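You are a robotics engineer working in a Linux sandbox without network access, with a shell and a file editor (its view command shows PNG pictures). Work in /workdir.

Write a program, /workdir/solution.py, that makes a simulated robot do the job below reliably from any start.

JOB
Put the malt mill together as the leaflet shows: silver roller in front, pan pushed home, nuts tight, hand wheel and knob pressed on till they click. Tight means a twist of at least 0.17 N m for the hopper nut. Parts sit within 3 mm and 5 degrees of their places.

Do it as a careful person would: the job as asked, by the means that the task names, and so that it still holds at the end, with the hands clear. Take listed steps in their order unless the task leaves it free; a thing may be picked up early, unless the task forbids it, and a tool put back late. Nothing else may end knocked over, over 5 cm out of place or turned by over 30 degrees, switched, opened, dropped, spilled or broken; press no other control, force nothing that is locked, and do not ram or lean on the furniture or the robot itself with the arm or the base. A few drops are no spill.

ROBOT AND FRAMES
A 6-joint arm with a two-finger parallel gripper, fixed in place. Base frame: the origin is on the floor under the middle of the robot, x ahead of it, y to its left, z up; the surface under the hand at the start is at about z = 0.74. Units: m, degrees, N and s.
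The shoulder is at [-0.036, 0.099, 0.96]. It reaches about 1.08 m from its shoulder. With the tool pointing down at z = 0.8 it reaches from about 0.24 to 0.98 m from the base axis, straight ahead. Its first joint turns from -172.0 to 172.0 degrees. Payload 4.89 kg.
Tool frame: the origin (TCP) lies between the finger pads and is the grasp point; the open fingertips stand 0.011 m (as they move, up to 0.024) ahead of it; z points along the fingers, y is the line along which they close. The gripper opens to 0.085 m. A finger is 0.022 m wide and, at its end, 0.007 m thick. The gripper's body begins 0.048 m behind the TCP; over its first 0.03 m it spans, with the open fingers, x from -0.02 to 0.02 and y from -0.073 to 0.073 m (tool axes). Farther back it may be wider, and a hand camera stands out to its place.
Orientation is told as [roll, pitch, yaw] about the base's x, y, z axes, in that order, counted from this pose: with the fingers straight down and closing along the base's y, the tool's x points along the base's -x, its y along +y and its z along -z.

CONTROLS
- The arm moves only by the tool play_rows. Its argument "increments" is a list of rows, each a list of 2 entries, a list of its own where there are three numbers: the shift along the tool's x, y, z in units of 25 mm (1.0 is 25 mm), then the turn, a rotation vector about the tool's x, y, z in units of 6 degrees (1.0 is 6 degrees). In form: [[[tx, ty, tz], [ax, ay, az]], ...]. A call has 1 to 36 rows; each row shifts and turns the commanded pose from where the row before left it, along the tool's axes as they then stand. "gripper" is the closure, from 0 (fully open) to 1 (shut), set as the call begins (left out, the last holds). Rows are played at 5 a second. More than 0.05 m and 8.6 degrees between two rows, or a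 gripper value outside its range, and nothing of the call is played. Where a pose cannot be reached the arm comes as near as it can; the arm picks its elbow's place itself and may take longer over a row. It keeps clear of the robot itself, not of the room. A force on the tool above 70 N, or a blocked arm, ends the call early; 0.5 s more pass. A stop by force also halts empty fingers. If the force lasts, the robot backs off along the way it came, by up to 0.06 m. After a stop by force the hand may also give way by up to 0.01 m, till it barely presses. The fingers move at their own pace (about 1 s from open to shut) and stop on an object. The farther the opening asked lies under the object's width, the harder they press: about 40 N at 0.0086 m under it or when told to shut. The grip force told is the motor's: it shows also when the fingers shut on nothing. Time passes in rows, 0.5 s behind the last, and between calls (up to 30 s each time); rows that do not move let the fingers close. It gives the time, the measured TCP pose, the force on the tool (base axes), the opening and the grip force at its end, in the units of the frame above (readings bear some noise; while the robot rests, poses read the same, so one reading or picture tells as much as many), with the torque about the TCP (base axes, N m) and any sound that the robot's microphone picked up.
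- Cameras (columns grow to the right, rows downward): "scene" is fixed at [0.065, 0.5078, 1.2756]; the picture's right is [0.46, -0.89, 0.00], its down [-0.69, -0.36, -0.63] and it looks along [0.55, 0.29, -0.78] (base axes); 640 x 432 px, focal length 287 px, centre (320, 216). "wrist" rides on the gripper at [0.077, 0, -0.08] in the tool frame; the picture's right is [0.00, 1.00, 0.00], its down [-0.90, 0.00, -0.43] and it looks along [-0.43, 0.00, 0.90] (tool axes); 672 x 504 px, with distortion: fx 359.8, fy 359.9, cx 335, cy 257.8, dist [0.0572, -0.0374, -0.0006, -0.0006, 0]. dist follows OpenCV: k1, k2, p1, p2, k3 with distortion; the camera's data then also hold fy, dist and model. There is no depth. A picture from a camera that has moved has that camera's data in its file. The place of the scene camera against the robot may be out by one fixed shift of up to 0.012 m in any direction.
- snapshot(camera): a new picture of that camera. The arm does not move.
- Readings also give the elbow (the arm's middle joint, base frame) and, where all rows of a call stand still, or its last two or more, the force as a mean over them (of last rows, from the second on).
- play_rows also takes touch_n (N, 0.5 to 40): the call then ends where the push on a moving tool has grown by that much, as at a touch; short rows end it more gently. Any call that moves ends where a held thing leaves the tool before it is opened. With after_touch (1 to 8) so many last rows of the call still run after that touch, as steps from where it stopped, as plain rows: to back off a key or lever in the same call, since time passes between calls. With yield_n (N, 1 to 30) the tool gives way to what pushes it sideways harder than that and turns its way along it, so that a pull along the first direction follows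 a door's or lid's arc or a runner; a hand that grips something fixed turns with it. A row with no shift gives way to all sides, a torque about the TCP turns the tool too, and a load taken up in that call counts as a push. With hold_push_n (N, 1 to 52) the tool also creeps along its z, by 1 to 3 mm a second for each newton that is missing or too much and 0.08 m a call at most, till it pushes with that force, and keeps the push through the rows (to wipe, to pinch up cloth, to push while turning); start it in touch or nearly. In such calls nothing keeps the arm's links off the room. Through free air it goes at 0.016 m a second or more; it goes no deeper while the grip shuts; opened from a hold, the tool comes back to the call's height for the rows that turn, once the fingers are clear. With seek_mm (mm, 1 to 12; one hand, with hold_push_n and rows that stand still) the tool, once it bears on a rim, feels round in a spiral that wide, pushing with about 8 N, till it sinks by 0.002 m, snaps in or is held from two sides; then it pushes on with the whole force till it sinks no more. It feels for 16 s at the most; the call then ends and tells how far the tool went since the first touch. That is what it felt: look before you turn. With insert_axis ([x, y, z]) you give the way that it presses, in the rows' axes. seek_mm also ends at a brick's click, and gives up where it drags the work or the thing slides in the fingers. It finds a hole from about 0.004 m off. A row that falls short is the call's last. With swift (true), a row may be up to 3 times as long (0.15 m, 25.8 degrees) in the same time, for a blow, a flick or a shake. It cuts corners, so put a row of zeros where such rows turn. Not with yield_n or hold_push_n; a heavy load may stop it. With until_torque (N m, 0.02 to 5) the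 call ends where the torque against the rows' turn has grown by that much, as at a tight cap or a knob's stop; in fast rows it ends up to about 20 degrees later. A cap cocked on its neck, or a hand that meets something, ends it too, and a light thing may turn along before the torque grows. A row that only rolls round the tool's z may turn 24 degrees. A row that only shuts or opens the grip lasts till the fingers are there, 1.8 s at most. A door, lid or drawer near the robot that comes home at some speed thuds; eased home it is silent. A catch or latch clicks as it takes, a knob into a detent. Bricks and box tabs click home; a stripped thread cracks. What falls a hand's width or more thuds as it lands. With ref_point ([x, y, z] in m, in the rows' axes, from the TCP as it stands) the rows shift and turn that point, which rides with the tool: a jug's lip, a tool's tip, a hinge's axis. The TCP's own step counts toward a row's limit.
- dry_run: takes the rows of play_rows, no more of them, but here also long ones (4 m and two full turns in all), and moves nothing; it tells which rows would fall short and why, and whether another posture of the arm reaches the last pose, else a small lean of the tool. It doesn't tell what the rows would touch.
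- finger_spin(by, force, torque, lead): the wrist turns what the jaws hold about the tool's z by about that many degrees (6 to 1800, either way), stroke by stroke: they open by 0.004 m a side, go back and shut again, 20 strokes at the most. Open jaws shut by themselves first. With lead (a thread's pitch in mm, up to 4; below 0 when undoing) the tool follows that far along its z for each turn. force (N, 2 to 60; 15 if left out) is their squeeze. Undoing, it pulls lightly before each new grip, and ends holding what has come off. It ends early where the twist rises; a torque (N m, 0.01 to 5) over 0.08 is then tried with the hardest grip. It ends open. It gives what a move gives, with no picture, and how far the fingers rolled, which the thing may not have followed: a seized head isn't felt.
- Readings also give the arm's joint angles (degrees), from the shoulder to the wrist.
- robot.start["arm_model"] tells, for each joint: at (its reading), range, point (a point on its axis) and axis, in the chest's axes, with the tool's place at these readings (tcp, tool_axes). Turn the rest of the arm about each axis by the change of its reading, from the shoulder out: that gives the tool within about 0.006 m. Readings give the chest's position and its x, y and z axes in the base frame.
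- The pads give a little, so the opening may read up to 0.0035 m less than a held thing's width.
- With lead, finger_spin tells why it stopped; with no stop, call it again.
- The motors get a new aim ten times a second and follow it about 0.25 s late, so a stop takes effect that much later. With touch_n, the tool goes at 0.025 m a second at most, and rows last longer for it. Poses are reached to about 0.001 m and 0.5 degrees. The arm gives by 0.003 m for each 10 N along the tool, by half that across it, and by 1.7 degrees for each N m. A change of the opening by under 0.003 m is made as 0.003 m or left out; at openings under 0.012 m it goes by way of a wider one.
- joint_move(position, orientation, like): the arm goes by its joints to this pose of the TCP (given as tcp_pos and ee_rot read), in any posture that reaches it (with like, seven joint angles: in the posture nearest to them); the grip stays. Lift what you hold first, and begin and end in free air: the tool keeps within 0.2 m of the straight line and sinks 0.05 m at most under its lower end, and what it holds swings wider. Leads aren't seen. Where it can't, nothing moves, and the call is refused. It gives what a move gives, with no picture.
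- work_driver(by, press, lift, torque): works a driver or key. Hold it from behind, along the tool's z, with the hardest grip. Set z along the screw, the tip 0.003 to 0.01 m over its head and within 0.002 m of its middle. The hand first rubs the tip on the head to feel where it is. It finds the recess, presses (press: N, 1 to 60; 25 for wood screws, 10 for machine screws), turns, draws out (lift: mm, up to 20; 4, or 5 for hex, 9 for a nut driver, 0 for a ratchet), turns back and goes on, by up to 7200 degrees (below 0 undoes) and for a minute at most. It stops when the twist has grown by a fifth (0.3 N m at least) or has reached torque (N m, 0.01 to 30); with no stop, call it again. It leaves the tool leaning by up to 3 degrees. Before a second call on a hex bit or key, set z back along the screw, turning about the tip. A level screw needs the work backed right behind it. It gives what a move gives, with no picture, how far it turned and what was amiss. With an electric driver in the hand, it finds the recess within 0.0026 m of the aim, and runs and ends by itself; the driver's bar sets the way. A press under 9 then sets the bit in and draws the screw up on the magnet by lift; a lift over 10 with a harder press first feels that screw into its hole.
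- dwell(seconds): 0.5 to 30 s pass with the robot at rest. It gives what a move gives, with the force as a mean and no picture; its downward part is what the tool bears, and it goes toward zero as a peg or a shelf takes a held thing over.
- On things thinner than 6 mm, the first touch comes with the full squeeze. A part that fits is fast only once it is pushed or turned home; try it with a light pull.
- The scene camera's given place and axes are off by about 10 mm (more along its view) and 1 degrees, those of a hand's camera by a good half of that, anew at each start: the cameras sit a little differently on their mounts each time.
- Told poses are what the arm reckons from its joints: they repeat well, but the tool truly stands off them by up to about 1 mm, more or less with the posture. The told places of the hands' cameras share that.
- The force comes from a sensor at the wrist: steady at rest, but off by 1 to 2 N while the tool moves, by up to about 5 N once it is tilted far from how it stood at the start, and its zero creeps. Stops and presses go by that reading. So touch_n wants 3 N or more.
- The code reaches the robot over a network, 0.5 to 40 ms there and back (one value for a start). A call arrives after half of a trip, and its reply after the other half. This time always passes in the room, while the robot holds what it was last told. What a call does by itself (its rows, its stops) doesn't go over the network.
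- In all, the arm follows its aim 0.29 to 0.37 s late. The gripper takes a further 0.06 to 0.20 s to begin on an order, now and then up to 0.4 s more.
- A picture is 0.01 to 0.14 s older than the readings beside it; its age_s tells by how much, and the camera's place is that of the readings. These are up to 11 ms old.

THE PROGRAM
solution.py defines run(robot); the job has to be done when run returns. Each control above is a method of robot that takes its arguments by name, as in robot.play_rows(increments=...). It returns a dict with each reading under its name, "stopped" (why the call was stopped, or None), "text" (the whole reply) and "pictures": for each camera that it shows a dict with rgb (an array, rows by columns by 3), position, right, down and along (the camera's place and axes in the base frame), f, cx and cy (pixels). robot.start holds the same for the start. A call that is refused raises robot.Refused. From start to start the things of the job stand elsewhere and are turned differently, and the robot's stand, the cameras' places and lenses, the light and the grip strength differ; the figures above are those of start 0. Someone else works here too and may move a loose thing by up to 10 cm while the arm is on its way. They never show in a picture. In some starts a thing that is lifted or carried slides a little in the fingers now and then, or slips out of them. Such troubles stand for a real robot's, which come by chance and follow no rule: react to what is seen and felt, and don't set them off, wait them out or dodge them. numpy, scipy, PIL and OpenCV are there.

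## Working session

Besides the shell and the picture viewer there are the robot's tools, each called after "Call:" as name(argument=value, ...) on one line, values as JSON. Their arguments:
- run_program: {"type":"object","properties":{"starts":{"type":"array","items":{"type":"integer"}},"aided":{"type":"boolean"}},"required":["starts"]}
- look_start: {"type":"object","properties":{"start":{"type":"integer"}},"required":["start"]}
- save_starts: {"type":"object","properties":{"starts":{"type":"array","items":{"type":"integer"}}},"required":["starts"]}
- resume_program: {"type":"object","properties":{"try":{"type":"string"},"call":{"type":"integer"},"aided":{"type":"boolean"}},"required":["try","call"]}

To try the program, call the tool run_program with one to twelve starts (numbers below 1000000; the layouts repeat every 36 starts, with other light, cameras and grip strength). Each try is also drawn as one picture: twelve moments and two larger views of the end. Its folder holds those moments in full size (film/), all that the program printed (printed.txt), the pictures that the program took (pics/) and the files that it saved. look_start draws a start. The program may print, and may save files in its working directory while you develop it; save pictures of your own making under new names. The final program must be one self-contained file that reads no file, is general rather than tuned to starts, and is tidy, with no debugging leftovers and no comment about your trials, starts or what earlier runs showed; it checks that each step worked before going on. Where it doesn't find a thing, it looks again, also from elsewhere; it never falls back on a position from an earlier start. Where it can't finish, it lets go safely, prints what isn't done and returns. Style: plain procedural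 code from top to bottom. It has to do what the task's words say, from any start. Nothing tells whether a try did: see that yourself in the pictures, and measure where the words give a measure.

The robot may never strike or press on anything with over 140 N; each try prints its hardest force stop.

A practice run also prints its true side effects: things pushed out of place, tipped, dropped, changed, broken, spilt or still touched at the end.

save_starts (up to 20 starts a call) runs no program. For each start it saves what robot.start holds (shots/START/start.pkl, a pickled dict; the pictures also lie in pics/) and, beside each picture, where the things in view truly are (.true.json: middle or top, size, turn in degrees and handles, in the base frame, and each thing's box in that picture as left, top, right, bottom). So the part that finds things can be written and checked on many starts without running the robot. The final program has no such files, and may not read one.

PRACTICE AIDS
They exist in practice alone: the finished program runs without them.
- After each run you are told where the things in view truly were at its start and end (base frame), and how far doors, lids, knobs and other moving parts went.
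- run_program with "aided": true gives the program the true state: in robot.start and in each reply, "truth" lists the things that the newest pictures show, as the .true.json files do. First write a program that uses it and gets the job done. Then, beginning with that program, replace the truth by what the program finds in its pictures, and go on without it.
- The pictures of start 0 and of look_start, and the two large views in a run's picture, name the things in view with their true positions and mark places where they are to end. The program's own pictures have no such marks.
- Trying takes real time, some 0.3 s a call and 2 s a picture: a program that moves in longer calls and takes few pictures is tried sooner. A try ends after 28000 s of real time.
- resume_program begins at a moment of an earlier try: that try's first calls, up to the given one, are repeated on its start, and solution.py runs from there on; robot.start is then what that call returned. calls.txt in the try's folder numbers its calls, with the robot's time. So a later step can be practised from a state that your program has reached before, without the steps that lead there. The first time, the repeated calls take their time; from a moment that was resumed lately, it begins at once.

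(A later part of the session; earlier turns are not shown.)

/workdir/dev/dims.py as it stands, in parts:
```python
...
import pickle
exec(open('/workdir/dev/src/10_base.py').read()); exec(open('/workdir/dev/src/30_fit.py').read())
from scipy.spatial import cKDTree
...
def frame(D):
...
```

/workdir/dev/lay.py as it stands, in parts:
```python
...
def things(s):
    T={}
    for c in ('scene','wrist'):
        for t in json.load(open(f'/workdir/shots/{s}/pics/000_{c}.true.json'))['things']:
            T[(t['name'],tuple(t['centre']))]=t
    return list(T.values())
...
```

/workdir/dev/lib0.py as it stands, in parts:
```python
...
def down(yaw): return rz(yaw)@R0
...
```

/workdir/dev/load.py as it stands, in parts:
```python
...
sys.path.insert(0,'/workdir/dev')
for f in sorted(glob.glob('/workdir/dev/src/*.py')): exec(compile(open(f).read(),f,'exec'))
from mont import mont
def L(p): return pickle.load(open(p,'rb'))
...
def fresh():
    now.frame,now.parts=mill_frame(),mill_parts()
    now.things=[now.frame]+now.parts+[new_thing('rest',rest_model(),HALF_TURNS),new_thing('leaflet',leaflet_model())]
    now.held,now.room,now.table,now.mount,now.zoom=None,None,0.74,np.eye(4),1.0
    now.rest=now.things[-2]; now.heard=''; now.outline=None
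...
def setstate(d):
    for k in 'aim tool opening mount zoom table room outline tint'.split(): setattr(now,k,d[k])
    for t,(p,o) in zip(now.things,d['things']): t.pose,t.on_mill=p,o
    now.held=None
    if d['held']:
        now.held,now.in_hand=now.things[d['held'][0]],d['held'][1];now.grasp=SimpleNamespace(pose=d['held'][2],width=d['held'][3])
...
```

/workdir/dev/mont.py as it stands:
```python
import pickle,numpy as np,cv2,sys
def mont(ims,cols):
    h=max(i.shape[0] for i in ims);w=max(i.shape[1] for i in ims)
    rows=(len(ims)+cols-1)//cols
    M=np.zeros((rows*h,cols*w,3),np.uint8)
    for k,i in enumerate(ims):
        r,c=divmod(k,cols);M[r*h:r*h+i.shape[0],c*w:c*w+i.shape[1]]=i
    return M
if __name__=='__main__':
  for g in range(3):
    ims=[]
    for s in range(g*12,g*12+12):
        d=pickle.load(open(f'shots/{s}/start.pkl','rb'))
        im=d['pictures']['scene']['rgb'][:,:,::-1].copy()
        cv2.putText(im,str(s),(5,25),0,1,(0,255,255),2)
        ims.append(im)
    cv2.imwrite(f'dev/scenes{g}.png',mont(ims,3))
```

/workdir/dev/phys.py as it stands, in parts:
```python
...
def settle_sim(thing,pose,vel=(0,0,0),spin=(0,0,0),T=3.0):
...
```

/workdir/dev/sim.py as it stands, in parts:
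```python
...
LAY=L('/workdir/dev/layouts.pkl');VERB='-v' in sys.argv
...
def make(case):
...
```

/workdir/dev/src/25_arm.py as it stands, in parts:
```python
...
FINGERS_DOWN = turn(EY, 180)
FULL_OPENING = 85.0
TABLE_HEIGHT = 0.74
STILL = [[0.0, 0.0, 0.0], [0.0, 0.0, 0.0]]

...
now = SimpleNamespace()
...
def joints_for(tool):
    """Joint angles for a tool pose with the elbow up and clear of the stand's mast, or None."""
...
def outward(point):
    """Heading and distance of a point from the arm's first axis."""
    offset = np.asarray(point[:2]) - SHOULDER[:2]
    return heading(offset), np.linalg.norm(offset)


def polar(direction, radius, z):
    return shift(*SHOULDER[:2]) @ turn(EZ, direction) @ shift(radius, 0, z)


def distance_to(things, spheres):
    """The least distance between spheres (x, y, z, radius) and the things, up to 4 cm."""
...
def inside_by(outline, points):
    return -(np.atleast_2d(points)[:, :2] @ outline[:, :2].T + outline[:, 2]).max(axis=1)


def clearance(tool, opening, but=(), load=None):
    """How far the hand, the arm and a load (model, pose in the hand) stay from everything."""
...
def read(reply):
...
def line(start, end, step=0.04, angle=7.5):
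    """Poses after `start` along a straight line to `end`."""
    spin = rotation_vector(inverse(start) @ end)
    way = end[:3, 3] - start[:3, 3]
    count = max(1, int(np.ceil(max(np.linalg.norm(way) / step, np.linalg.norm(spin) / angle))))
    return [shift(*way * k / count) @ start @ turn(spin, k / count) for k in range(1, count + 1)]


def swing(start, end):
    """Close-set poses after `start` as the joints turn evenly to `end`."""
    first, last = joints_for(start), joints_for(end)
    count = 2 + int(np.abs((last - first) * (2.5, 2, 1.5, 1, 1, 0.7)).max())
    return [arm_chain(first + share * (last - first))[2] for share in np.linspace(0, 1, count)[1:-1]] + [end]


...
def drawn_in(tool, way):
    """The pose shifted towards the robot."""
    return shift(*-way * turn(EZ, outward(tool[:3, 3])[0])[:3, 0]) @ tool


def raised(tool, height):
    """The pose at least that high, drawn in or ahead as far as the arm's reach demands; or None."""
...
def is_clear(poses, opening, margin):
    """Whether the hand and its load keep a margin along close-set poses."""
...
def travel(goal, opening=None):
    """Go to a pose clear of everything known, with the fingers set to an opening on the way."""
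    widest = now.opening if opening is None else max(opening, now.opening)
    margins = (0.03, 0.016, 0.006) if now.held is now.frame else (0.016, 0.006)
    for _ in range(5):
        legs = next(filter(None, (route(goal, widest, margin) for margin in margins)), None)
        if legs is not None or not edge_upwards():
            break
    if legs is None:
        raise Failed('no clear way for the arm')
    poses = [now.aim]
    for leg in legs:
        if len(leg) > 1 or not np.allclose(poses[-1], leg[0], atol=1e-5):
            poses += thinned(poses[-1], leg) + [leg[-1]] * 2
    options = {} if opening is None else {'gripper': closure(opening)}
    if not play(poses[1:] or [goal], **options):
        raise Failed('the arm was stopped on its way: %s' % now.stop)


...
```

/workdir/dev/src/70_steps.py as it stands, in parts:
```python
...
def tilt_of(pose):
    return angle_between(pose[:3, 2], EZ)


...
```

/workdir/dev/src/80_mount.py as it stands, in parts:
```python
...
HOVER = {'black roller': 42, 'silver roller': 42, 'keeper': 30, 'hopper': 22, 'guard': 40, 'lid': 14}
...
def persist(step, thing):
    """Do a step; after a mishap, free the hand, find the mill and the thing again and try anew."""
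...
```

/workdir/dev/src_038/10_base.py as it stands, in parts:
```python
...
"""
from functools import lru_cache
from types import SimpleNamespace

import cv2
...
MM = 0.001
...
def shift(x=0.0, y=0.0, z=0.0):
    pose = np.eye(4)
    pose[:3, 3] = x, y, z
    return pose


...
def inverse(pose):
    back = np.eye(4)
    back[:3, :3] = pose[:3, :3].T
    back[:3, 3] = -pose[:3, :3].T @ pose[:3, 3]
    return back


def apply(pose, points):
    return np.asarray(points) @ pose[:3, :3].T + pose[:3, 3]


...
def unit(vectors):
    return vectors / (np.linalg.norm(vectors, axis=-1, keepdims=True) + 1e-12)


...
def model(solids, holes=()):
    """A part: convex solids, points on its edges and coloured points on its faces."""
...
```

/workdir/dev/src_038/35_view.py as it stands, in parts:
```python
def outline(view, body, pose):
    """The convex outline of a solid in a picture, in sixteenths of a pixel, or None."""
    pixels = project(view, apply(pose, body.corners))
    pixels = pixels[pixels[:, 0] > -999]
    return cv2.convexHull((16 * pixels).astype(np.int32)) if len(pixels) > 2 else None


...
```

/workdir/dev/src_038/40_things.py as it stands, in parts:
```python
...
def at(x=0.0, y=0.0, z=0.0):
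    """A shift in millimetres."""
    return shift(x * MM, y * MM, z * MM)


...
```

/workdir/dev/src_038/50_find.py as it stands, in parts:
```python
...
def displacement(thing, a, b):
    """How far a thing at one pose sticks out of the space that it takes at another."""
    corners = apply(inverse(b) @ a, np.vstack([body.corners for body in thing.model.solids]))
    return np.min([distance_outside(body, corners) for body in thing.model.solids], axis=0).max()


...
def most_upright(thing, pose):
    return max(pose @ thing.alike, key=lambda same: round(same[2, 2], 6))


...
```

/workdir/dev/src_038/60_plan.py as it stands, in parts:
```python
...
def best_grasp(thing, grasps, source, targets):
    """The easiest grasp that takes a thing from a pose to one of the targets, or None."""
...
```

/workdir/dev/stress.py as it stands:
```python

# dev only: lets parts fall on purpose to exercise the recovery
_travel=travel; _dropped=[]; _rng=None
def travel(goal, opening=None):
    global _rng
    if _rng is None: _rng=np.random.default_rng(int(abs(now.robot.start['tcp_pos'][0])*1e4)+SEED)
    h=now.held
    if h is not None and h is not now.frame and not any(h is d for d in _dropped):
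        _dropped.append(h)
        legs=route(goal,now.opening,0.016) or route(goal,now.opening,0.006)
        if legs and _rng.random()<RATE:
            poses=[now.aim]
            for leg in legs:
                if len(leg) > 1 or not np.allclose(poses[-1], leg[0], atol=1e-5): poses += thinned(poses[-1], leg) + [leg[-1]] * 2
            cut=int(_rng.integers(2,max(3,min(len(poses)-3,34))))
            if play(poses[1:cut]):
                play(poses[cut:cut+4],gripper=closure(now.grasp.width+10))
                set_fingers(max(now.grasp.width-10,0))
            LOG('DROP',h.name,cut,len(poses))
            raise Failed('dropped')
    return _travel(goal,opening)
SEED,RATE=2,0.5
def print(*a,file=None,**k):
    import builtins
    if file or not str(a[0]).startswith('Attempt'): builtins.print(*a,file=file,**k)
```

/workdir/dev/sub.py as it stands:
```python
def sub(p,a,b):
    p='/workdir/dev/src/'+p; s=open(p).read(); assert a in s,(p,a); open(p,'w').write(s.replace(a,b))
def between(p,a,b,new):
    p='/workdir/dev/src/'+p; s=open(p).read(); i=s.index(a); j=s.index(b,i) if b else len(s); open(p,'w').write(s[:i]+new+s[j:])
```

```bash
cd /workdir; cat > dev/risk.py <<'E'
# offline: expected floor losses along the carries. usage: risk.py A B
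import sys
args=sys.argv[1:]; sys.argv=sys.argv[:1]; __name__='x'
exec(open('/workdir/dev/sim.py').read())
for a in args[2:]: exec(a)
_play=play; R={}
def play(poses,rest=0,**o):
    if now.held is not None and now.held is not now.frame and 'touch_n' not in o:
        for p in poses:
            q=p@now.in_hand;m=apply(q,now.held.model.middle);h=apply(q,now.held.model.corners)[:,2].min()-now.table
            d=inside_by(now.outline,m)[0]-0.008
            r=R.setdefault(now.held.name,[0,0,0,0]);r[0]+=1;r[1]+=0.5*np.exp(-1.35*max(d,0)/(0.4*max(h,0)+0.005));r[2]+=h
            r[3]+=distance_to([t for t in now.things if t.on_mill is not None],np.array([[*m[:2],now.table+0.05,0.02]]))<0.04
    return _play(poses,rest,**o)
_route=route;T=[]
def route(*a):
    t=time.process_time();r=_route(*a)
    if now.held is not None: T.append(time.process_time()-t)
    return r
import io,contextlib
for case in range(int(args[0]),int(args[1])):
    if case<36: fresh();setstate(LAY[case]);now.chance=np.random.default_rng(0);now.aim=now.tool=polar(outward(now.frame.pose[:3,3])[0],0.5,1.1)@FINGERS_DOWN;now.opening=85.0;now.stop=''
    else: make(case)
    try:
        persist(face_frame,now.frame)
        for part in now.parts: persist(mount_part,part)
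    except Failed as e: print(case,'FAIL',e)
for n,r in R.items(): print(n.ljust(14),'rows %5d risk %.4f height %.0f nearmill %.2f'%(r[0],r[1]/r[0],r[2]/r[0]*1000,r[3]/r[0]))
t=np.sum(list(R.values()),0);print('ALL rows %d risk %.4f total %.1f height %.0f nearmill %.2f route cpu mean %.2f max %.2f'%(t[0],t[1]/t[0],t[1],t[2]/t[0]*1000,t[3]/t[0],np.mean(T),max(T)))
E
time OMP_NUM_THREADS=1 python3 dev/risk.py 0 36
```

```text
pan            rows  1574 risk 0.0288 height 123 nearmill 0.37
black roller   rows  1204 risk 0.0009 height 135 nearmill 0.55
silver roller  rows  1908 risk 0.0185 height 127 nearmill 0.36
keeper         rows  2306 risk 0.0284 height 143 nearmill 0.58
hopper         rows  1415 risk 0.0025 height 129 nearmill 0.42
nut            rows  2811 risk 0.0400 height 150 nearmill 0.53
guard          rows  1614 risk 0.0270 height 185 nearmill 0.40
lid            rows  1703 risk 0.0212 height 190 nearmill 0.35
knob           rows  1386 risk 0.0010 height 84 nearmill 0.33
hand wheel     rows  1583 risk 0.0077 height 86 nearmill 0.30
ALL rows 17504 risk 0.0204 total 356.6 height 138 nearmill 0.43 route cpu mean 0.21 max 1.16
real	4m59.569s
user	4m58.968s
sys	0m0.410s
```

```bash
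cd /workdir; cp -r dev/src dev/src_039; cat > /tmp/p.py <<'E'
exec(open('dev/sub.py').read())
between('25_arm.py','def over_table(','def edge_upwards','''SLOPE, CAP, FLOOR, RISE, STEEP, FREE = 0.7, 0.16, 0.045, 1.2, 2.0, 0.06


def load_middles(poses):
    return np.array([apply(pose @ now.in_hand, now.held.model.middle) for pose in poses])


def over_table(poses, ends):
    """The poses on a way between two ends, moved in where a load would be near the table's edge."""
    middles = load_middles(poses)
    from_ends = np.linalg.norm(middles[:, None] - load_middles(ends), axis=2)
    wanted = np.minimum((inside_by(now.outline, load_middles(ends)) + SLOPE * from_ends).min(axis=1), CAP)
    inward = -unit(np.exp((middles[:, :2] @ now.outline[:, :2].T + now.outline[:, 2]) / 0.03) @ now.outline[:, :2])
    ways = np.maximum(wanted - inside_by(now.outline, middles), 0)[:, None] * inward
    return close_set([shift(*way) @ pose for way, pose in zip(ways, poses)])


def close_set(poses):
    return poses[:1] + [pose for a, b in zip(poses, poses[1:]) for pose in line(a, b, 0.009)]


def kept_low(poses, opening):
    """The poses of a level way, let down near the table's edge as far as the things there allow."""
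    load, middles, drops = (now.held.model, now.in_hand), load_middles(poses), []
    for pose, inside in zip(poses[::3], inside_by(now.outline, middles[::3])):
        height = apply(pose @ now.in_hand, now.held.model.corners)[:, 2].min() - now.table
        steps = np.arange(0, max(height - FLOOR - RISE * max(inside - FREE, 0), MM), 0.015)
        drops.append(next((last for last, drop in zip(steps, steps[1:])
                           if clearance(shift(z=-drop) @ pose, opening, load=load) < 0.025), steps[-1]))
    along = np.cumsum([0] + [max(way, angle * MM) for way, angle in map(gap, poses, poses[1:])])
    drops = (np.array(drops) + STEEP * np.abs(along[:, None] - along[::3])).min(axis=1)
    drops = np.minimum(drops, np.interp(along, along[::3], drops[::3]))
    return close_set([shift(z=-drop) @ pose for drop, pose in zip(drops, poses)])


def route(goal, opening, margin):
    """The legs of the lowest clear way to the goal: up, across by the joints and down."""
    load = None if now.held is None else (now.held.model, now.in_hand)
    if joints_for(goal) is None:
        return None
    near_ends = [min(clearance(pose, opening, load=load) - 0.0015, margin / 6) for pose in (now.aim, goal)]

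    def legs_by(across):
        legs = line(now.aim, across[0][0], 0.004), *across, line(across[-1][-1], goal, 0.004)
        margins = near_ends[0], *[margin] * len(across), near_ends[1]
        return legs if all(is_clear(leg, opening, room) for leg, room in zip(legs, margins)) else None

    lowest = min(now.aim[2, 3], goal[2, 3])
    if np.linalg.norm(now.aim[:2, 3] - goal[:2, 3]) > 0.06:
        lowest = max(lowest, now.table + 0.13)
    for height in np.r_[lowest, np.arange(lowest + 0.02, now.table + 0.5, 0.02)]:
        up, over = raised(now.aim, height), raised(goal, height)
        if up is None or over is None or not all(is_clear([pose], opening, margin) for pose in (up, over)):
            continue
        for radius in np.inf, 0.65, 0.52:
            first, last = (drawn_in(pose, max(outward(pose[:3, 3])[1] - radius, 0)) for pose in (up, over))
            if joints_for(first) is None or joints_for(last) is None:
                continue
            across = [[up] + line(up, first, 0.007), swing(first, last), line(last, over, 0.007)]
            careful = load is not None and margin > 0.01
            legs = legs_by([over_table(sum(across, []), [up, over])] if careful else across)
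            if legs is not None:
                return careful and legs_by([kept_low(legs[1], opening)]) or legs
    return None


''')
E
python3 /tmp/p.py; (OMP_NUM_THREADS=1 python3 dev/risk.py 0 18 > /tmp/r1.txt 2>&1 & OMP_NUM_THREADS=1 python3 dev/risk.py 18 36 > /tmp/r2.txt 2>&1; wait); cat /tmp/r1.txt /tmp/r2.txt
```

```text
pan            rows   631 risk 0.0110 height 125 nearmill 0.50
black roller   rows   615 risk 0.0010 height 138 nearmill 0.54
silver roller  rows   754 risk 0.0051 height 124 nearmill 0.44
keeper         rows  1140 risk 0.0114 height 137 nearmill 0.58
hopper         rows   703 risk 0.0015 height 132 nearmill 0.43
nut            rows  1222 risk 0.0168 height 140 nearmill 0.60
guard          rows   731 risk 0.0169 height 178 nearmill 0.44
lid            rows   857 risk 0.0128 height 185 nearmill 0.36
knob           rows   720 risk 0.0007 height 83 nearmill 0.31
hand wheel     rows   787 risk 0.0056 height 86 nearmill 0.31
ALL rows 8160 risk 0.0091 total 74.2 height 134 nearmill 0.46 route cpu mean 0.40 max 1.51
pan            rows   634 risk 0.0122 height 126 nearmill 0.54
black roller   rows   589 risk 0.0009 height 132 nearmill 0.55
silver roller  rows   748 risk 0.0060 height 126 nearmill 0.47
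keeper         rows  1137 risk 0.0157 height 134 nearmill 0.60
hopper         rows   712 risk 0.0034 height 126 nearmill 0.42
nut            rows  1206 risk 0.0190 height 142 nearmill 0.68
guard          rows   834 risk 0.0140 height 173 nearmill 0.38
lid            rows   793 risk 0.0164 height 182 nearmill 0.37
knob           rows   666 risk 0.0011 height 85 nearmill 0.35
hand wheel     rows   769 risk 0.0051 height 83 nearmill 0.31
ALL rows 8088 risk 0.0105 total 85.3 height 133 nearmill 0.48 route cpu mean 0.40 max 1.37
```

```bash
cd /workdir; (OMP_NUM_THREADS=1 python3 dev/risk.py 0 18 'RISE,FREE,CAP=0.6,0.08,0.2' > /tmp/r1.txt 2>&1 & OMP_NUM_THREADS=1 python3 dev/risk.py 0 18 'RISE,FREE,CAP,SLOPE,FLOOR=0.0,0.08,0.2,1.0,0.04' > /tmp/r2.txt 2>&1; wait); cat /tmp/r1.txt /tmp/r2.txt
```

```text
pan            rows   586 risk 0.0051 height 118 nearmill 0.59
black roller   rows   615 risk 0.0010 height 138 nearmill 0.54
silver roller  rows   674 risk 0.0026 height 122 nearmill 0.50
keeper         rows  1097 risk 0.0056 height 125 nearmill 0.63
hopper         rows   704 risk 0.0015 height 132 nearmill 0.43
nut            rows  1172 risk 0.0094 height 128 nearmill 0.65
guard          rows   705 risk 0.0076 height 155 nearmill 0.50
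lid            rows   818 risk 0.0053 height 159 nearmill 0.39
knob           rows   719 risk 0.0005 height 83 nearmill 0.31
hand wheel     rows   755 risk 0.0022 height 80 nearmill 0.32
ALL rows 7845 risk 0.0045 total 35.3 height 124 nearmill 0.50 route cpu mean 0.50 max 1.54
pan            rows   591 risk 0.0036 height 110 nearmill 0.59
black roller   rows   579 risk 0.0007 height 116 nearmill 0.60
silver roller  rows   627 risk 0.0013 height 93 nearmill 0.57
keeper         rows  1081 risk 0.0034 height 110 nearmill 0.72
hopper         rows   657 risk 0.0010 height 109 nearmill 0.47
nut            rows  1162 risk 0.0085 height 124 nearmill 0.68
guard          rows   729 risk 0.0057 height 133 nearmill 0.51
lid            rows   829 risk 0.0031 height 117 nearmill 0.41
knob           rows   676 risk 0.0001 height 60 nearmill 0.34
hand wheel     rows   722 risk 0.0005 height 59 nearmill 0.36
ALL rows 7653 risk 0.0032 total 24.6 height 105 nearmill 0.54 route cpu mean 0.68 max 2.14
```

```bash
cd /workdir; cat dev/b1.py dev/b2.py dev/b2.sh dev/phys.py
```

```text
exec(open('/workdir/dev/load.py').read());exec(open('/workdir/dev/phys.py').read())
rng=np.random.default_rng(1);out=[];fresh()
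for run in sorted(glob.glob('/workdir/runs/029*')+glob.glob('/workdir/runs/030*')):
    done=set()
    for f in sorted(glob.glob(run+'/state_*.pkl'),key=lambda p:int(p.split('_')[-1][:-4]))[1:]:
        d=L(f);setstate(d)
        k=next((i for i,t in enumerate(now.things) if t.on_mill is None),None);part=now.things[k]
        if k in done or part.pose is None or not part.seats: continue
        done.add(k)
        plan=best_grasp(part,part.fitting,part.pose,[now.frame.pose@s for s in part.seats])
        if plan is None: continue
        now.held,now.in_hand,now.aim,now.opening=part,inverse(plan.grasp.pose),shift(z=0.025)@plan.origin@plan.grasp.pose,plan.grasp.width
        off=(0,-12,112) if part.name=='pan' else (0,0,HOVER.get(part.name,20)) if part.name in HOVER or part.name=='nut' else 22*(inverse(now.frame.pose)@plan.goal)[:3,2]
        legs=route(now.frame.pose@at(*off)@inverse(now.frame.pose)@plan.goal@plan.grasp.pose,now.opening,0.016);now.held=None
        if legs is None: continue
        poses=[now.aim]
        for leg in legs:
            if len(leg)>1 or not np.allclose(poses[-1],leg[0],atol=1e-5): poses+=thinned(poses[-1],leg)+[leg[-1]]*2
        for _ in range(2):
            i=rng.integers(0,len(poses)-1);v=(poses[i+1][:3,3]-poses[i][:3,3])*2.5*(1,1,0)
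            p=settle_sim(part,poses[i]@now.in_hand,v,rng.normal(size=3)*2)
            out.append(dict(state=d,k=k,pose=p,src=f.split('runs/')[1],off=inside_by(now.outline,apply(p,part.model.middle))[0]<0))
pickle.dump(out,open('/workdir/dev/drops.pkl','wb'));print(len(out),sum(o['off'] for o in out))
# scores the planner on dropped parts: usage b2.py shard nshards [names]
exec(open('/workdir/dev/load.py').read());exec(open('/workdir/dev/phys.py').read())
D=L('/workdir/dev/drops.pkl');fresh();res=[]
sel=sys.argv[3].split(',') if len(sys.argv)>3 else None
for n,o in list(enumerate(D))[int(sys.argv[1])::int(sys.argv[2])]:
    setstate(o['state']);part=now.things[o['k']];part.pose=o['pose'];story=[]
    if sel and part.name.replace(' ','_') not in sel and str(n) not in sel: continue
    if o['off']: continue
    seats=[now.frame.pose@s for s in part.seats];t0=time.process_time()
    def desc(): return '%s t%.0f'%(_r(apply(inverse(now.frame.pose)@part.pose,part.model.middle)/MM,0),min(angle_between((part.pose@s)[:3,2],EZ) for s in part.alike))
    first=desc();end='loop'
    for step in range(8):
        lv=levelled(part,part.pose)
        if displacement(part,part.pose,lv)<3*MM and turned_apart(part,[lv],part.pose)[0]<20: part.pose=lv
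        if any(displacement(part,part.pose,s)<2*MM and turned_apart(part,[s],part.pose)[0]<20 for s in seats): end='ok';break
        if best_grasp(part,part.fitting,part.pose,seats) is not None: end='ok';break
        plan=plan_shift(part,seats) or plan_freeing(part)
        if plan is None: end='NOGET';break
        mover=getattr(plan,'thing',part)
        mover.pose=settle_sim(mover,shift(z=0.0003)@plan.goal);story.append(('' if mover is part else '['+mover.name+']')+'w%g>%.0f=%.0f'%(plan.grasp.width,min(angle_between((plan.goal@s)[:3,2],EZ) for s in mover.alike),min(angle_between((mover.pose@s)[:3,2],EZ) for s in mover.alike)))
    print(n,end,len(story),part.name.replace(' ','_'),first.replace('.0,',',').replace('.0]',']').replace(', ',' '),' '.join(story),'%.0fs'%(time.process_time()-t0),flush=True)
#!/bin/bash
cd /workdir; export OMP_NUM_THREADS=1 OPENBLAS_NUM_THREADS=1
python3 dev/b2.py 0 2 $1 > /tmp/b0.txt 2>&1 & python3 dev/b2.py 1 2 $1 > /tmp/b1.txt 2>&1; wait; cat /tmp/b0.txt /tmp/b1.txt | sort -n > /tmp/b.txt
awk '{n[$4]++; if($2!="ok") f[$4]++; s[$4]+=$3; t[$4]+=$NF} END{for(k in n) printf "%s %d/%d fail, %.1f moves, %.0fs\n",k,f[k],n[k],s[k]/n[k],t[k]/n[k]}' /tmp/b.txt
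# my own rigid-body model of the scene (from the part solids), for making plausible resting poses
import mujoco
def _geoms(part,tag,assets,extra=''):
    out=''
    for i,b in enumerate(part.solids):
        if b.profile is not None and len(b.profile)==2 and b.profile[0,0]==b.profile[1,0]:
            p=b.place@shift(z=b.profile[:,1].mean());q=Rotation.from_matrix(p[:3,:3]).as_quat()[[3,0,1,2]]
            out+='<geom type="cylinder" size="%f %f" pos="%f %f %f" quat="%f %f %f %f" %s/>'%(b.profile[0,0],abs(np.ptp(b.profile[:,1]))/2,*p[:3,3],*q,extra)
        else:
            assets.append('<mesh name="%s_%d" vertex="%s"/>'%(tag,i,' '.join('%.5f'%x for x in b.corners.ravel())))
            out+='<geom type="mesh" mesh="%s_%d" %s/>'%(tag,i,extra)
    return out
def _pq(p): return 'pos="%f %f %f" quat="%f %f %f %f"'%(*p[:3,3],*Rotation.from_matrix(p[:3,:3]).as_quat()[[3,0,1,2]])
def settle_sim(thing,pose,vel=(0,0,0),spin=(0,0,0),T=3.0):
    assets=[];body=''
    for k,t in enumerate(now.things):
        if t is not thing and t.pose is not None: body+='<body %s>%s</body>'%(_pq(t.pose),_geoms(t.model,'t%d'%k,assets))
    body+='<body %s><freejoint/>%s</body>'%(_pq(pose),_geoms(thing.model,'me',assets))
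    xml='<mujoco><option timestep="0.001" cone="elliptic"/><default><geom condim="6" friction="0.6 0.004 0.0003" solref="0.004 0.7" density="2000"/></default><asset>%s</asset><worldbody><geom type="plane" size="3 3 .1" pos="0 0 %f"/>%s</worldbody></mujoco>'%(''.join(assets),now.table,body)
    m=mujoco.MjModel.from_xml_string(xml);d=mujoco.MjData(m);d.qvel[:3]=vel;d.qvel[3:]=spin
    for i in range(int(T*10)):
        mujoco.mj_step(m,d,100)
        if i>4 and np.abs(d.qvel[:3]).max()<0.001 and np.abs(d.qvel[3:]).max()<0.03: break
    p=shift(*d.qpos[:3]);p[:3,:3]=Rotation.from_quat(d.qpos[[4,5,6,3]]).as_matrix();return p
```

```bash
cd /workdir; cat > /tmp/p.py <<'E'
exec(open('dev/sub.py').read())
between('25_arm.py','SLOPE, CAP, FLOOR','def edge_upwards','''def close_set(poses):
    return poses[:1] + [pose for a, b in zip(poses, poses[1:]) for pose in line(a, b, 0.009)]


def off_the_edge(poses, keep):
    """A level way, bent to lead the load away from the table's edge, up to a distance that it is to keep."""
    middles = np.array([apply(pose @ now.in_hand, now.held.model.middle) for pose in poses])
    beyond = middles[:, :2] @ now.outline[:, :2].T + now.outline[:, 2]
    inside, from_ends = -beyond.max(axis=1), np.linalg.norm(middles[:, None] - middles[[0, -1]], axis=2)
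    wanted = np.minimum((inside[[0, -1]] + from_ends).min(axis=1), keep)
    ways = np.minimum(inside - wanted, 0)[:, None] * unit(np.exp(beyond / 0.03) @ now.outline[:, :2])
    return close_set([shift(*way) @ pose for way, pose in zip(ways, poses)])


def let_down(poses, opening, margin):
    """A level way, let down so that the load passes as low over the table as the things on it allow."""
    load, drops = (now.held.model, now.in_hand), []
    for pose in poses[::3]:
        height = apply(pose @ now.in_hand, now.held.model.corners)[:, 2].min() - now.table
        steps = np.arange(0, max(height - CARRY_HEIGHT, MM), 0.015)
        drops.append(next((last for last, drop in zip(steps, steps[1:])
                           if clearance(shift(z=-drop) @ pose, opening, load=load) < margin + 0.009), steps[-1]))
    along = np.cumsum([0] + [max(way, angle * MM) for way, angle in map(gap, poses, poses[1:])])
    sloped = (np.array(drops) + 2 * np.abs(along[::3, None] - along[::3])).min(axis=1)
    return close_set([shift(z=-drop) @ pose for drop, pose in zip(np.interp(along, along[::3], sloped), poses)])


def route(goal, opening, margin, keep):
    """The legs of the lowest clear way to the goal: up, across by the joints and down."""
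    load = None if now.held is None else (now.held.model, now.in_hand)
    if joints_for(goal) is None:
        return None
    near_ends = [min(clearance(pose, opening, load=load) - 0.0015, margin / 6) for pose in (now.aim, goal)]

    def legs_by(*across):
        legs = line(now.aim, across[0][0], 0.004), *across, line(across[-1][-1], goal, 0.004)
        margins = near_ends[0], *[margin] * len(across), near_ends[1]
        return legs if all(is_clear(leg, opening, room) for leg, room in zip(legs, margins)) else None

    lowest = min(now.aim[2, 3], goal[2, 3])
    if np.linalg.norm(now.aim[:2, 3] - goal[:2, 3]) > 0.06:
        lowest = max(lowest, now.table + 0.13)
    for height in np.r_[lowest, np.arange(lowest + 0.02, now.table + 0.5, 0.02)]:
        up, over = raised(now.aim, height), raised(goal, height)
        if up is None or over is None or not all(is_clear([pose], opening, margin) for pose in (up, over)):
            continue
        for radius in np.inf, 0.65, 0.52:
            first, last = (drawn_in(pose, max(outward(pose[:3, 3])[1] - radius, 0)) for pose in (up, over))
            if joints_for(first) is None or joints_for(last) is None:
                continue
            across = [up] + line(up, first, 0.007), swing(first, last), line(last, over, 0.007)
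            legs = legs_by(off_the_edge(sum(across, []), keep)) if keep else legs_by(*across)
            if legs is not None:
                return (keep and legs_by(let_down(legs[1], opening, margin))) or legs
    return None


''')
sub('25_arm.py','''    margins = (0.03, 0.016, 0.006) if now.held is now.frame else (0.016, 0.006)
    for _ in range(5):
        legs = next(filter(None, (route(goal, widest, margin) for margin in margins)), None)
''','''    with_load = [(0.03 if now.held is now.frame else 0.016, 0.2), (0.016, 0.08)]
    demands = ([] if now.held is None else with_load) + [(0.016, 0), (0.006, 0)]
    for _ in range(5):
        legs = next(filter(None, (route(goal, widest, *demand) for demand in demands)), None)
''')
sub('25_arm.py','TABLE_HEIGHT = 0.74\n','TABLE_HEIGHT, CARRY_HEIGHT = 0.74, 0.045\n')
E
python3 /tmp/p.py; sed -i 's/now.opening,0.016);now.held=None/now.opening,0.016,0.2);now.held=None/' dev/b1.py; sed -i 's/legs=route(goal,now.opening,0.016) or route(goal,now.opening,0.006)/legs=route(goal,now.opening,0.016,0.2) or route(goal,now.opening,0.006,0)/' dev/stress.py
sed -i "s/    if now.held is not None: T.append(time.process_time()-t)/    if now.held is not None: T.append(time.process_time()-t);K[a[2:],r is not None]=K.get((a[2:],r is not None),0)+1/; s/^_route=route;T=\[\]/_route=route;T=[];K={}/" dev/risk.py; echo 'print(K)' >> dev/risk.py; cp dev/drops.pkl dev/drops_old.pkl
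(OMP_NUM_THREADS=1 python3 dev/risk.py 0 18 > /tmp/r1.txt 2>&1 & OMP_NUM_THREADS=1 python3 dev/b1.py > /tmp/r2.txt 2>&1; wait); cat /tmp/r1.txt /tmp/r2.txt
```

```text
pan            rows   594 risk 0.0036 height 110 nearmill 0.59
black roller   rows   578 risk 0.0007 height 116 nearmill 0.60
silver roller  rows   629 risk 0.0013 height 93 nearmill 0.57
keeper         rows  1111 risk 0.0043 height 110 nearmill 0.69
hopper         rows   668 risk 0.0010 height 109 nearmill 0.47
nut            rows  1164 risk 0.0088 height 124 nearmill 0.68
guard          rows   728 risk 0.0057 height 133 nearmill 0.51
lid            rows   826 risk 0.0031 height 118 nearmill 0.41
knob           rows   691 risk 0.0001 height 63 nearmill 0.33
hand wheel     rows   736 risk 0.0007 height 61 nearmill 0.35
ALL rows 7725 risk 0.0034 total 26.3 height 105 nearmill 0.53 route cpu mean 0.61 max 1.97
{((0.03, 0.2), True): 17, ((0.016, 0.2), True): 233}
490 4
```

```bash
cd /workdir; timeout 575 dev/b2.sh; grep -v ' ok ' /tmp/b.txt; python3 - <<'E'
import pickle
for f in 'drops_old','drops':
    D=pickle.load(open('/workdir/dev/%s.pkl'%f,'rb')); print(f,len(D),sum(o['off'] for o in D))
E
```

```text
pan 1/40 fail, 0.3 moves, 0s
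guard 0/38 fail, 0.2 moves, 0s
hopper 0/25 fail, 0.4 moves, 0s
nut 3/89 fail, 0.8 moves, 0s
lid 0/38 fail, 0.3 moves, 0s
black_roller 0/46 fail, 0.0 moves, 0s
hand_wheel 0/30 fail, 0.5 moves, 0s
knob 0/42 fail, 0.7 moves, 1s
silver_roller 1/46 fail, 0.1 moves, 1s
keeper 0/92 fail, 0.5 moves, 0s
23 NOGET 0 silver_roller [4 -38 72] t36  28s
70 NOGET 0 nut [-9 2 133] t109  4s
373 NOGET 0 pan [6 -26 38] t90  3s
387 NOGET 0 nut [3 1 131] t141  4s
429 NOGET 0 nut [-2 -0 130] t78  4s
drops_old 493 7
drops 490 4
```

```bash
cd /workdir; cat > dev/b1.py <<'E'
# drops along the carries: usage b1.py shard nshards per-carry [src dir]
import sys
exec(open('/workdir/dev/load.py').read().replace('dev/src/','dev/%s/'%(sys.argv[4] if len(sys.argv)>4 else 'src')));exec(open('/workdir/dev/phys.py').read())
rng=np.random.default_rng(1+int(sys.argv[1]));out=[];fresh();got=[]
def play(poses,*a,**k): got[:]=[now.aim]+poses;return True
for run in sorted(glob.glob('/workdir/runs/03[589]*'))[int(sys.argv[1])::int(sys.argv[2])]:
    done=set()
    for f in sorted(glob.glob(run+'/state_*.pkl'),key=lambda p:int(p.split('_')[-1][:-4]))[1:]:
        d=L(f);setstate(d)
        k=next((i for i,t in enumerate(now.things) if t.on_mill is None),None);part=now.things[k]
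        if k in done or part.pose is None or not part.seats: continue
        done.add(k)
        if 'pair_up' in globals(): pair_up(part);d['things']=[(t.pose,t.on_mill) for t in now.things]
        plan=best_grasp(part,part.fitting,part.pose,[now.frame.pose@s for s in part.seats])
        if plan is None: continue
        now.held,now.in_hand,now.aim,now.opening=part,inverse(plan.grasp.pose),shift(z=0.025)@plan.origin@plan.grasp.pose,plan.grasp.width
        off=(0,-12,112) if part.name=='pan' else (0,0,HOVER.get(part.name,20)) if part.name in HOVER or part.name=='nut' else 22*(inverse(now.frame.pose)@plan.goal)[:3,2]
        travel(now.frame.pose@at(*off)@inverse(now.frame.pose)@plan.goal@plan.grasp.pose);now.held=None;poses=list(got)
        for _ in range(int(sys.argv[3])):
            i=rng.integers(0,len(poses)-1);v=(poses[i+1][:3,3]-poses[i][:3,3])*2.5*(1,1,0)
            p=settle_sim(part,poses[i]@now.in_hand,v,rng.normal(size=3)*2)
            m=apply(inverse(now.frame.pose)@p,part.model.middle)/MM;m0=apply(poses[i]@now.in_hand,part.model.middle)
            seated=any(displacement(part,p,now.frame.pose@s)<2*MM for s in part.seats)
            out.append(dict(state=d,k=k,pose=p,name=part.name,src=f.split('runs/')[1],off=inside_by(now.outline,apply(p,part.model.middle))[0]<0,m=m,seated=seated,
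                 m0=apply(inverse(now.frame.pose),m0)/MM,in0=inside_by(now.outline,m0)[0]/MM,tilt=tilt_of(most_upright(part,p)),share=i/len(poses)))
pickle.dump(out,open('/tmp/drops_%s.pkl'%sys.argv[1],'wb'))
E
cat > dev/b1.sh <<'E'
#!/bin/bash
cd /workdir; export OMP_NUM_THREADS=1 OPENBLAS_NUM_THREADS=1
python3 dev/b1.py 0 2 $1 $2 & python3 dev/b1.py 1 2 $1 $2; wait
python3 - <<'P'
import pickle,numpy as np
D=sum((pickle.load(open('/tmp/drops_%d.pkl'%i,'rb')) for i in (0,1)),[]);pickle.dump(D,open('/workdir/dev/drops.pkl','wb'))
for n in dict.fromkeys(o['name'] for o in D):
    S=[o for o in D if o['name']==n]
    print(n.ljust(14),len(S),'off',sum(o['off'] for o in S),'in mill',sum(abs(o['m'][0])<29 and abs(o['m'][1])<50 and not o['seated'] for o in S),'on mill',sum(abs(o['m'][0])<83 and abs(o['m'][1])<70 and not o['seated'] for o in S),'tipped',sum(o['tilt']>8 for o in S))
for o in D:
    if o['off']: print(' off',o['name'],o['m0'].round(),round(o['in0']),o['m'].round())
P
E
chmod +x dev/b1.sh; time dev/b1.sh 4 src_039
```

```text
pan            124 off 0 in mill 25 on mill 27 tipped 37
black roller   132 off 1 in mill 12 on mill 16 tipped 10
silver roller  132 off 4 in mill 6 on mill 6 tipped 7
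keeper         260 off 2 in mill 2 on mill 74 tipped 161
nut            240 off 5 in mill 1 on mill 20 tipped 187
guard          112 off 0 in mill 16 on mill 21 tipped 24
lid            112 off 0 in mill 16 on mill 20 tipped 16
knob           124 off 0 in mill 0 on mill 0 tipped 91
hand wheel     88 off 0 in mill 0 on mill 0 tipped 45
hopper         76 off 0 in mill 3 on mill 3 tipped 41
 off nut [-64.  -0. 157.] 290 [-1048.   217.    11.]
 off keeper [ 118. -224.  178.] 58 [  92. -304.   15.]
 off keeper [ 138. -241.  178.] 34 [  81. -284.   15.]
 off nut [-57. -73. 189.] 185 [ -44. -300.   13.]
 off nut [-73.  -8. 170.] 199 [-183. -200.   13.]
 off nut [ -12. -129.  169.] 85 [ -15. -240.   12.]
 off silver roller [  72. -146.  126.] 159 [-142. -362.   15.]
 off silver roller [ 153. -202.  154.] 119 [  70. -314.   15.]
 off nut [-59. -55. 170.] 181 [ -34. -293.   14.]
 off black roller [ 20.  17. 174.] 317 [-113. 1001.   14.]
 off silver roller [ 347. -145.  155.] 87 [  527. -1260.    18.]
 off silver roller [ 185. -211.  154.] 115 [1039. -308.   15.]
real	1m28.554s
user	2m43.790s
sys	0m0.633s
```

```bash
cd /workdir; cp dev/drops.pkl dev/drops_039.pkl; time dev/b1.sh 4 src
```

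```text
pan            124 off 0 in mill 32 on mill 34 tipped 57
black roller   132 off 1 in mill 14 on mill 22 tipped 15
silver roller  132 off 1 in mill 11 on mill 15 tipped 6
keeper         260 off 0 in mill 4 on mill 74 tipped 133
nut            240 off 4 in mill 3 on mill 30 tipped 170
guard          112 off 0 in mill 20 on mill 23 tipped 30
lid            112 off 0 in mill 18 on mill 19 tipped 20
knob           124 off 0 in mill 0 on mill 0 tipped 72
hand wheel     88 off 0 in mill 0 on mill 0 tipped 46
hopper         76 off 0 in mill 2 on mill 3 tipped 39
 off nut [-64.  -0. 157.] 290 [-1048.   217.    11.]
 off nut [ -8. -51. 232.] 213 [ -81. -292.   12.]
 off nut [-37. -36. 233.] 182 [-170. -249.   13.]
 off nut [-20. -59. 237.] 168 [ -97. -237.   13.]
 off silver roller [ 11. -91. 118.] 201 [  73. -610.   16.]
 off black roller [ 15.  17. 174.] 316 [-258.  879.   14.]
real	2m55.861s
user	5m26.758s
sys	0m0.827s
```

```bash
cd /workdir; cp -r dev/src dev/src_a; cat > /tmp/p.py <<'E'
exec(open('dev/sub.py').read())
between('25_arm.py','def route(','def edge_upwards','''KEEPS = (0.2, 0.14, 0.08)


def route(goal, opening, margin):
    """The legs of the lowest clear way to the goal: up, across by the joints and down."""
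    load = None if now.held is None else (now.held.model, now.in_hand)
    if joints_for(goal) is None:
        return None
    near_ends = [min(clearance(pose, opening, load=load) - 0.0015, margin / 6) for pose in (now.aim, goal)]

    def legs_by(*across):
        legs = line(now.aim, across[0][0], 0.004), *across, line(across[-1][-1], goal, 0.004)
        margins = near_ends[0], *[margin] * len(across), near_ends[1]
        return legs if all(is_clear(leg, opening, room) for leg, room in zip(legs, margins)) else None

    lowest = min(now.aim[2, 3], goal[2, 3])
    if np.linalg.norm(now.aim[:2, 3] - goal[:2, 3]) > 0.06:
        lowest = max(lowest, now.table + 0.13)
    for height in np.r_[lowest, np.arange(lowest + 0.02, now.table + 0.5, 0.02)]:
        up, over = raised(now.aim, height), raised(goal, height)
        if up is None or over is None or not all(is_clear([pose], opening, margin) for pose in (up, over)):
            continue
        for keep, radius in product(KEEPS if load and margin > 0.01 else [0], (np.inf, 0.65, 0.52)):
            first, last = (drawn_in(pose, max(outward(pose[:3, 3])[1] - radius, 0)) for pose in (up, over))
            if joints_for(first) is None or joints_for(last) is None:
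                continue
            across = [up] + line(up, first, 0.007), swing(first, last), line(last, over, 0.007)
            legs = legs_by(off_the_edge(sum(across, []), keep)) if keep else legs_by(*across)
            if legs is not None:
                return (keep and legs_by(let_down(legs[1], opening, margin))) or legs
    return None


''')
between('25_arm.py','    with_load = [','        if legs is not None or not edge','''    margins = (0.03, 0.016, 0.006) if now.held is now.frame else (0.016, 0.006)
    for _ in range(5):
        legs = next(filter(None, (route(goal, widest, margin) for margin in margins)), None)
''')
sub('10_base.py','from functools import lru_cache\n','from functools import lru_cache\nfrom itertools import product\n')
E
python3 /tmp/p.py; cp -r dev/src dev/src_b
sed -i 's/i=rng.integers(0,len(poses)-1);v=/i=rng.integers(0,28)\n            if i>len(poses)-4: continue\n            v=/' dev/b1.py
cat > dev/b3.sh <<'E'
#!/bin/bash
cd /workdir; for s in "$@"; do echo == $s; dev/b1.sh 14 $s | grep -v '^ off' | awk '{n+=$(NF-10);o+=$(NF-8);i+=$(NF-5);m+=$(NF-2);t+=$NF; print} END{print "ALL",n,o,i,m,t}'; cp dev/drops.pkl dev/drops_$s.pkl; done
E
chmod +x dev/b3.sh; nohup dev/b3.sh src_039 src_a src_b > /tmp/b3.txt 2>&1 &
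sleep 570; cat /tmp/b3.txt
```

```text
== src_039
pan            433 off 0 in mill 12 on mill 15 tipped 99
black roller   452 off 3 in mill 44 on mill 51 tipped 49
silver roller  462 off 12 in mill 1 on mill 6 tipped 37
keeper         852 off 4 in mill 14 on mill 158 tipped 570
nut            830 off 5 in mill 3 on mill 31 tipped 674
guard          392 off 0 in mill 2 on mill 6 tipped 32
lid            392 off 0 in mill 1 on mill 1 tipped 24
knob           430 off 0 in mill 0 on mill 0 tipped 283
hand wheel     308 off 0 in mill 0 on mill 0 tipped 70
hopper         257 off 3 in mill 4 on mill 4 tipped 133
ALL 4808 27 81 272 1971
== src_a
pan            409 off 0 in mill 83 on mill 88 tipped 176
black roller   444 off 1 in mill 52 on mill 58 tipped 60
silver roller  454 off 4 in mill 20 on mill 25 tipped 21
keeper         816 off 1 in mill 16 on mill 185 tipped 472
nut            794 off 10 in mill 21 on mill 64 tipped 581
guard          391 off 0 in mill 10 on mill 19 tipped 74
lid            390 off 0 in mill 6 on mill 6 tipped 32
knob           430 off 0 in mill 0 on mill 0 tipped 212
hand wheel     306 off 0 in mill 0 on mill 0 tipped 106
hopper         233 off 5 in mill 7 on mill 7 tipped 111
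ALL 4667 21 215 452 1845
== src_b
pan            418 off 0 in mill 44 on mill 50 tipped 158
black roller   441 off 1 in mill 63 on mill 69 tipped 51
silver roller  460 off 7 in mill 14 on mill 17 tipped 41
keeper         824 off 0 in mill 11 on mill 175 tipped 473
nut            797 off 11 in mill 1 on mill 32 tipped 585
guard          388 off 0 in mill 15 on mill 20 tipped 74
lid            390 off 0 in mill 6 on mill 6 tipped 31
knob           428 off 0 in mill 0 on mill 0 tipped 220
hand wheel     307 off 0 in mill 0 on mill 0 tipped 108
hopper         227 off 6 in mill 8 on mill 8 tipped 110
ALL 4680 25 162 377 1851
```

```bash
cd /workdir; python3 - <<'E'
import pickle,numpy as np
for s in 'src_039','src_a','src_b':
    D=pickle.load(open('/workdir/dev/drops_%s.pkl'%s,'rb'));print(s)
    for n in 'pan','keeper','nut','hopper','guard','knob','silver roller':
        S=[o for o in D if o['name']==n and o['m0'][2]>110 and max(abs(o['m0'][0])-100,abs(o['m0'][1])-90)>0]
        if S and s=='src_039': print('  ',n,len(S),np.percentile([np.linalg.norm((o['m']-o['m0'])[:2]) for o in S],[25,50,75,90,97]).round())
    for o in D:
        if o['off']: print('    off',o['name'],o['m0'].round(),round(o['in0']),o['m'].round())
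E
```

```text
src_039
   pan 342 [ 7. 12. 20. 33. 54.]
   keeper 403 [11. 34. 54. 80. 97.]
   nut 561 [20. 27. 45. 61. 67.]
   hopper 151 [  6.  16.  42.  68. 139.]
   guard 326 [ 5.  9. 19. 48. 81.]
   knob 196 [14. 26. 34. 54. 59.]
   silver roller 398 [  8.  15.  36.  84. 187.]
    off nut [-56. -50. 215.] 204 [  -1. -328.   12.]
    off keeper [ 405. -319.  118.] 35 [ 407. -378.   14.]
    off keeper [  78. -184.  158.] 42 [  88. -251.   14.]
    off silver roller [216. -94. 154.] 150 [ 323. -328.   14.]
    off hopper [  0.   0. 198.] 249 [ -35. -276.   39.]
    off hopper [  0.   0. 199.] 227 [ -17. -279.   38.]
    off hopper [  0.   0. 199.] 227 [ -91. -239.   38.]
    off black roller [ 19.  16. 175.] 342 [-53. 846.  16.]
    off black roller [ 38.  15. 175.] 339 [-51. 407.  16.]
    off keeper [ 126. -302.  177.] 68 [ 118. -375.   14.]
    off silver roller [ 149. -199.  155.] 87 [ 144. -335.   17.]
    off nut [-65. -77. 172.] 130 [ -94. -237.   14.]
    off nut [-66. -86. 172.] 122 [ -83. -231.   14.]
    off nut [ 103. -203.  137.] 52 [ 114. -265.   12.]
    off silver roller [ 259. -176.  154.] 136 [ 614. -438.   14.]
    off silver roller [ 253. -188.  154.] 123 [ 778. -824.   14.]
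    off silver roller [ 239. -219.  154.] 90 [ 512. -743.   14.]
    off silver roller [ 259. -176.  154.] 136 [ 521. -470.   14.]
    off black roller [ 21.  16. 175.] 318 [ -48. 1124.   15.]
    off nut [ -63. -233.  190.] 52 [ -84. -304.   14.]
    off silver roller [ 293. -269.  154.] 96 [ 213. -839.   16.]
    off silver roller [ 332. -145.  148.] 88 [ 235. -439.   16.]
    off silver roller [ 357. -105.  155.] 126 [1130.  299.   15.]
    off silver roller [ 300. -145.  136.] 89 [ 225. -417.   16.]
    off keeper [ -64. -208.  178.] 63 [-110. -279.   12.]
    off silver roller [ 185. -211.  154.] 115 [ 171. -347.   15.]
    off silver roller [ 185. -211.  154.] 115 [ 208. -501.   15.]
src_a
    off hopper [ -0.   0. 199.] 218 [  14. -255.   40.]
    off hopper [  0.   0. 199.] 246 [  70. -283.   37.]
    off nut [-53. -86. 184.] 172 [-114. -292.   13.]
    off hopper [ -0.  -0. 198.] 235 [ -23. -270.   36.]
    off hopper [ -0.  -0. 198.] 235 [ -22. -271.   36.]
    off hopper [ -0.  -0. 198.] 235 [ -37. -276.   36.]
    off nut [-64.  -0. 169.] 236 [-280. -341.   12.]
    off nut [-67. -36. 226.] 200 [   7. -265.   12.]
    off nut [-30. -69. 237.] 155 [ -90. -220.   13.]
    off nut [-46. -87. 211.] 133 [-263. -227.   14.]
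    off nut [ 26. -27. 235.] 212 [  22. -335.   14.]
    off silver roller [ 11. -64. 155.] 228 [-272. -526.   15.]
    off silver roller [ 11. -91. 118.] 201 [ -15. -393.   16.]
    off silver roller [ 35. -93. 105.] 200 [  22. -396.   16.]
    off keeper [ 136. -201.   72.] 25 [ 138. -227.   10.]
    off nut [ 35. -37. 233.] 181 [   7. -334.   12.]
    off nut [ 35. -37. 233.] 181 [   6. -333.   12.]
    off nut [  6. -93. 209.] 123 [   9. -269.   12.]
    off black roller [ 37.  15. 175.] 317 [-66. 449.  16.]
    off silver roller [ 22. -56. 160.] 245 [-192. -387.   15.]
    off nut [-36. -45. 233.] 203 [-176. -289.   13.]
src_b
    off nut [ 59. -55. 169.] 211 [  14. -275.   12.]
    off hopper [ -0.   0. 199.] 218 [  14. -255.   40.]
    off hopper [  0.   0. 199.] 246 [  70. -283.   37.]
    off nut [ 56. -82. 189.] 208 [-153. -297.   13.]
    off hopper [  0.   0. 199.] 227 [ -53. -263.   38.]
    off black roller [ 58.  13. 175.] 336 [-92. 541.  16.]
    off nut [-53. -86. 184.] 172 [-114. -292.   13.]
    off silver roller [ 11. -95. 111.] 140 [ 231. -650.   15.]
    off hopper [ -0.  -0. 198.] 235 [ -23. -270.   36.]
    off hopper [ -0.  -0. 198.] 235 [ -22. -271.   36.]
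    off hopper [ -0.  -0. 198.] 235 [ -37. -276.   36.]
    off nut [-64.  -0. 169.] 236 [-280. -341.   12.]
    off nut [ 56. -94. 169.] 140 [  24. -343.   12.]
    off silver roller [ -2. -62. 151.] 170 [   8. -357.   17.]
    off silver roller [ -2. -62. 151.] 170 [ 200. -544.   17.]
    off nut [-40. -80. 227.] 141 [ -98. -335.   14.]
    off nut [-40. -80. 227.] 141 [  93. -487.   14.]
    off nut [ 56. -82. 189.] 202 [  85. -295.   13.]
    off silver roller [ 11. -64. 155.] 228 [-272. -526.   15.]
    off silver roller [ 11. -91. 118.] 201 [ -15. -393.   16.]
    off silver roller [ 35. -93. 105.] 200 [  22. -396.   16.]
    off nut [-60. -41. 169.] 168 [ -36. -277.   12.]
    off nut [ 56. -83. 189.] 137 [ -21. -280.   12.]
    off silver roller [ 22. -56. 160.] 245 [-192. -387.   15.]
    off nut [ 58. -33. 209.] 231 [ -15. -414.   13.]
```

```bash
cd /workdir; cat > /tmp/p.py <<'E'
exec(open('dev/sub.py').read())
sub('25_arm.py','''        height = apply(pose @ now.in_hand, now.held.model.corners)[:, 2].min() - now.table
        steps = np.arange(0, max(height - CARRY_HEIGHT, MM), 0.015)
''','''        corners = apply(pose @ now.in_hand, now.held.model.corners)
        wanted = now.table + CARRY_HEIGHT + RISE * max(inside_by(now.outline, corners).min() - FREE, 0)
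        steps = np.arange(0, max(corners[:, 2].min() - wanted, MM), 0.015)
''')
sub('25_arm.py','KEEPS = (0.2, 0.14, 0.08)','KEEPS, RISE, FREE = (0.2, 0.14, 0.08), 1.2, 0.06')
E
python3 /tmp/p.py; cp -r dev/src dev/src_c; cp -r dev/src dev/src_d; sed -i 's/^KEEPS, RISE, FREE = .*/KEEPS, RISE, FREE = (0.14, 0.08), 1.5, 0.07/' dev/src_d/25_arm.py
python3 - <<'E'
s=open('/workdir/dev/b1.py').read()
s=s.replace("""        for _ in range(int(sys.argv[3])):
            i=rng.integers(0,28)
            if i>len(poses)-4: continue
            v=""","""        for i in range(len(poses)-4):
            if rng.random()>0.5: continue
            v=""").replace("share=i/len(poses)","row=i")
open('/workdir/dev/b1.py','w').write(s)
E
cat > dev/b4.py <<'E'
import pickle,sys,numpy as np
for s in sys.argv[1:]:
    D=pickle.load(open('/workdir/dev/drops_%s.pkl'%s,'rb'))
    for lab,S in ('all',D),('early',[o for o in D if o['row']<22]):
        inm=[o for o in S if abs(o['m'][0])<29 and abs(o['m'][1])<50 and not o['seated']]
        c=lambda X:{n:sum(o['name']==n for o in X) for n in dict.fromkeys(o['name'] for o in X)}
        print(s,lab,len(S),'off',sum(o['off'] for o in S),c([o for o in S if o['off']]),'in',len(inm),'small in',sum(o['name'] in('nut','keeper') for o in inm),'tipped',sum(o['tilt']>8 for o in S))
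E
nohup dev/b3.sh src_039 src_b src_c src_d > /tmp/b3.txt 2>&1 &
sleep 575; cat /tmp/b3.txt | grep -E '==|ALL'
```

```text
== src_039
ALL 5961 43 257 553 2589
== src_b
ALL 5224 11 264 541 2153
== src_c
ALL 5394 21 289 541 2360
== src_d
```

```bash
cd /workdir; sleep 400; cat /tmp/b3.txt | grep -E '==|ALL'; pgrep -f b3.sh; python3 dev/b4.py src_039 src_b src_c src_d
```

```text
== src_039
ALL 5961 43 257 553 2589
== src_b
ALL 5224 11 264 541 2153
== src_c
ALL 5394 21 289 541 2360
== src_d
ALL 5459 15 258 545 2302
src_039 all 5961 off 43 {'hopper': 5, 'keeper': 8, 'silver roller': 23, 'black roller': 3, 'nut': 3, 'pan': 1} in 257 small in 21 tipped 2589
src_039 early 3863 off 19 {'hopper': 2, 'keeper': 8, 'silver roller': 8, 'nut': 1} in 23 small in 7 tipped 1484
src_b all 5224 off 11 {'nut': 4, 'black roller': 2, 'silver roller': 3, 'hopper': 1, 'keeper': 1} in 264 small in 23 tipped 2153
src_b early 3838 off 4 {'nut': 2, 'keeper': 1, 'silver roller': 1} in 56 small in 9 tipped 1383
src_c all 5394 off 21 {'nut': 10, 'hopper': 4, 'black roller': 4, 'silver roller': 3} in 289 small in 20 tipped 2360
src_c early 3830 off 6 {'nut': 5, 'silver roller': 1} in 38 small in 11 tipped 1541
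src_d all 5459 off 15 {'hopper': 4, 'nut': 6, 'silver roller': 4, 'black roller': 1} in 258 small in 17 tipped 2302
src_d early 3816 off 3 {'nut': 3} in 35 small in 9 tipped 1452
```

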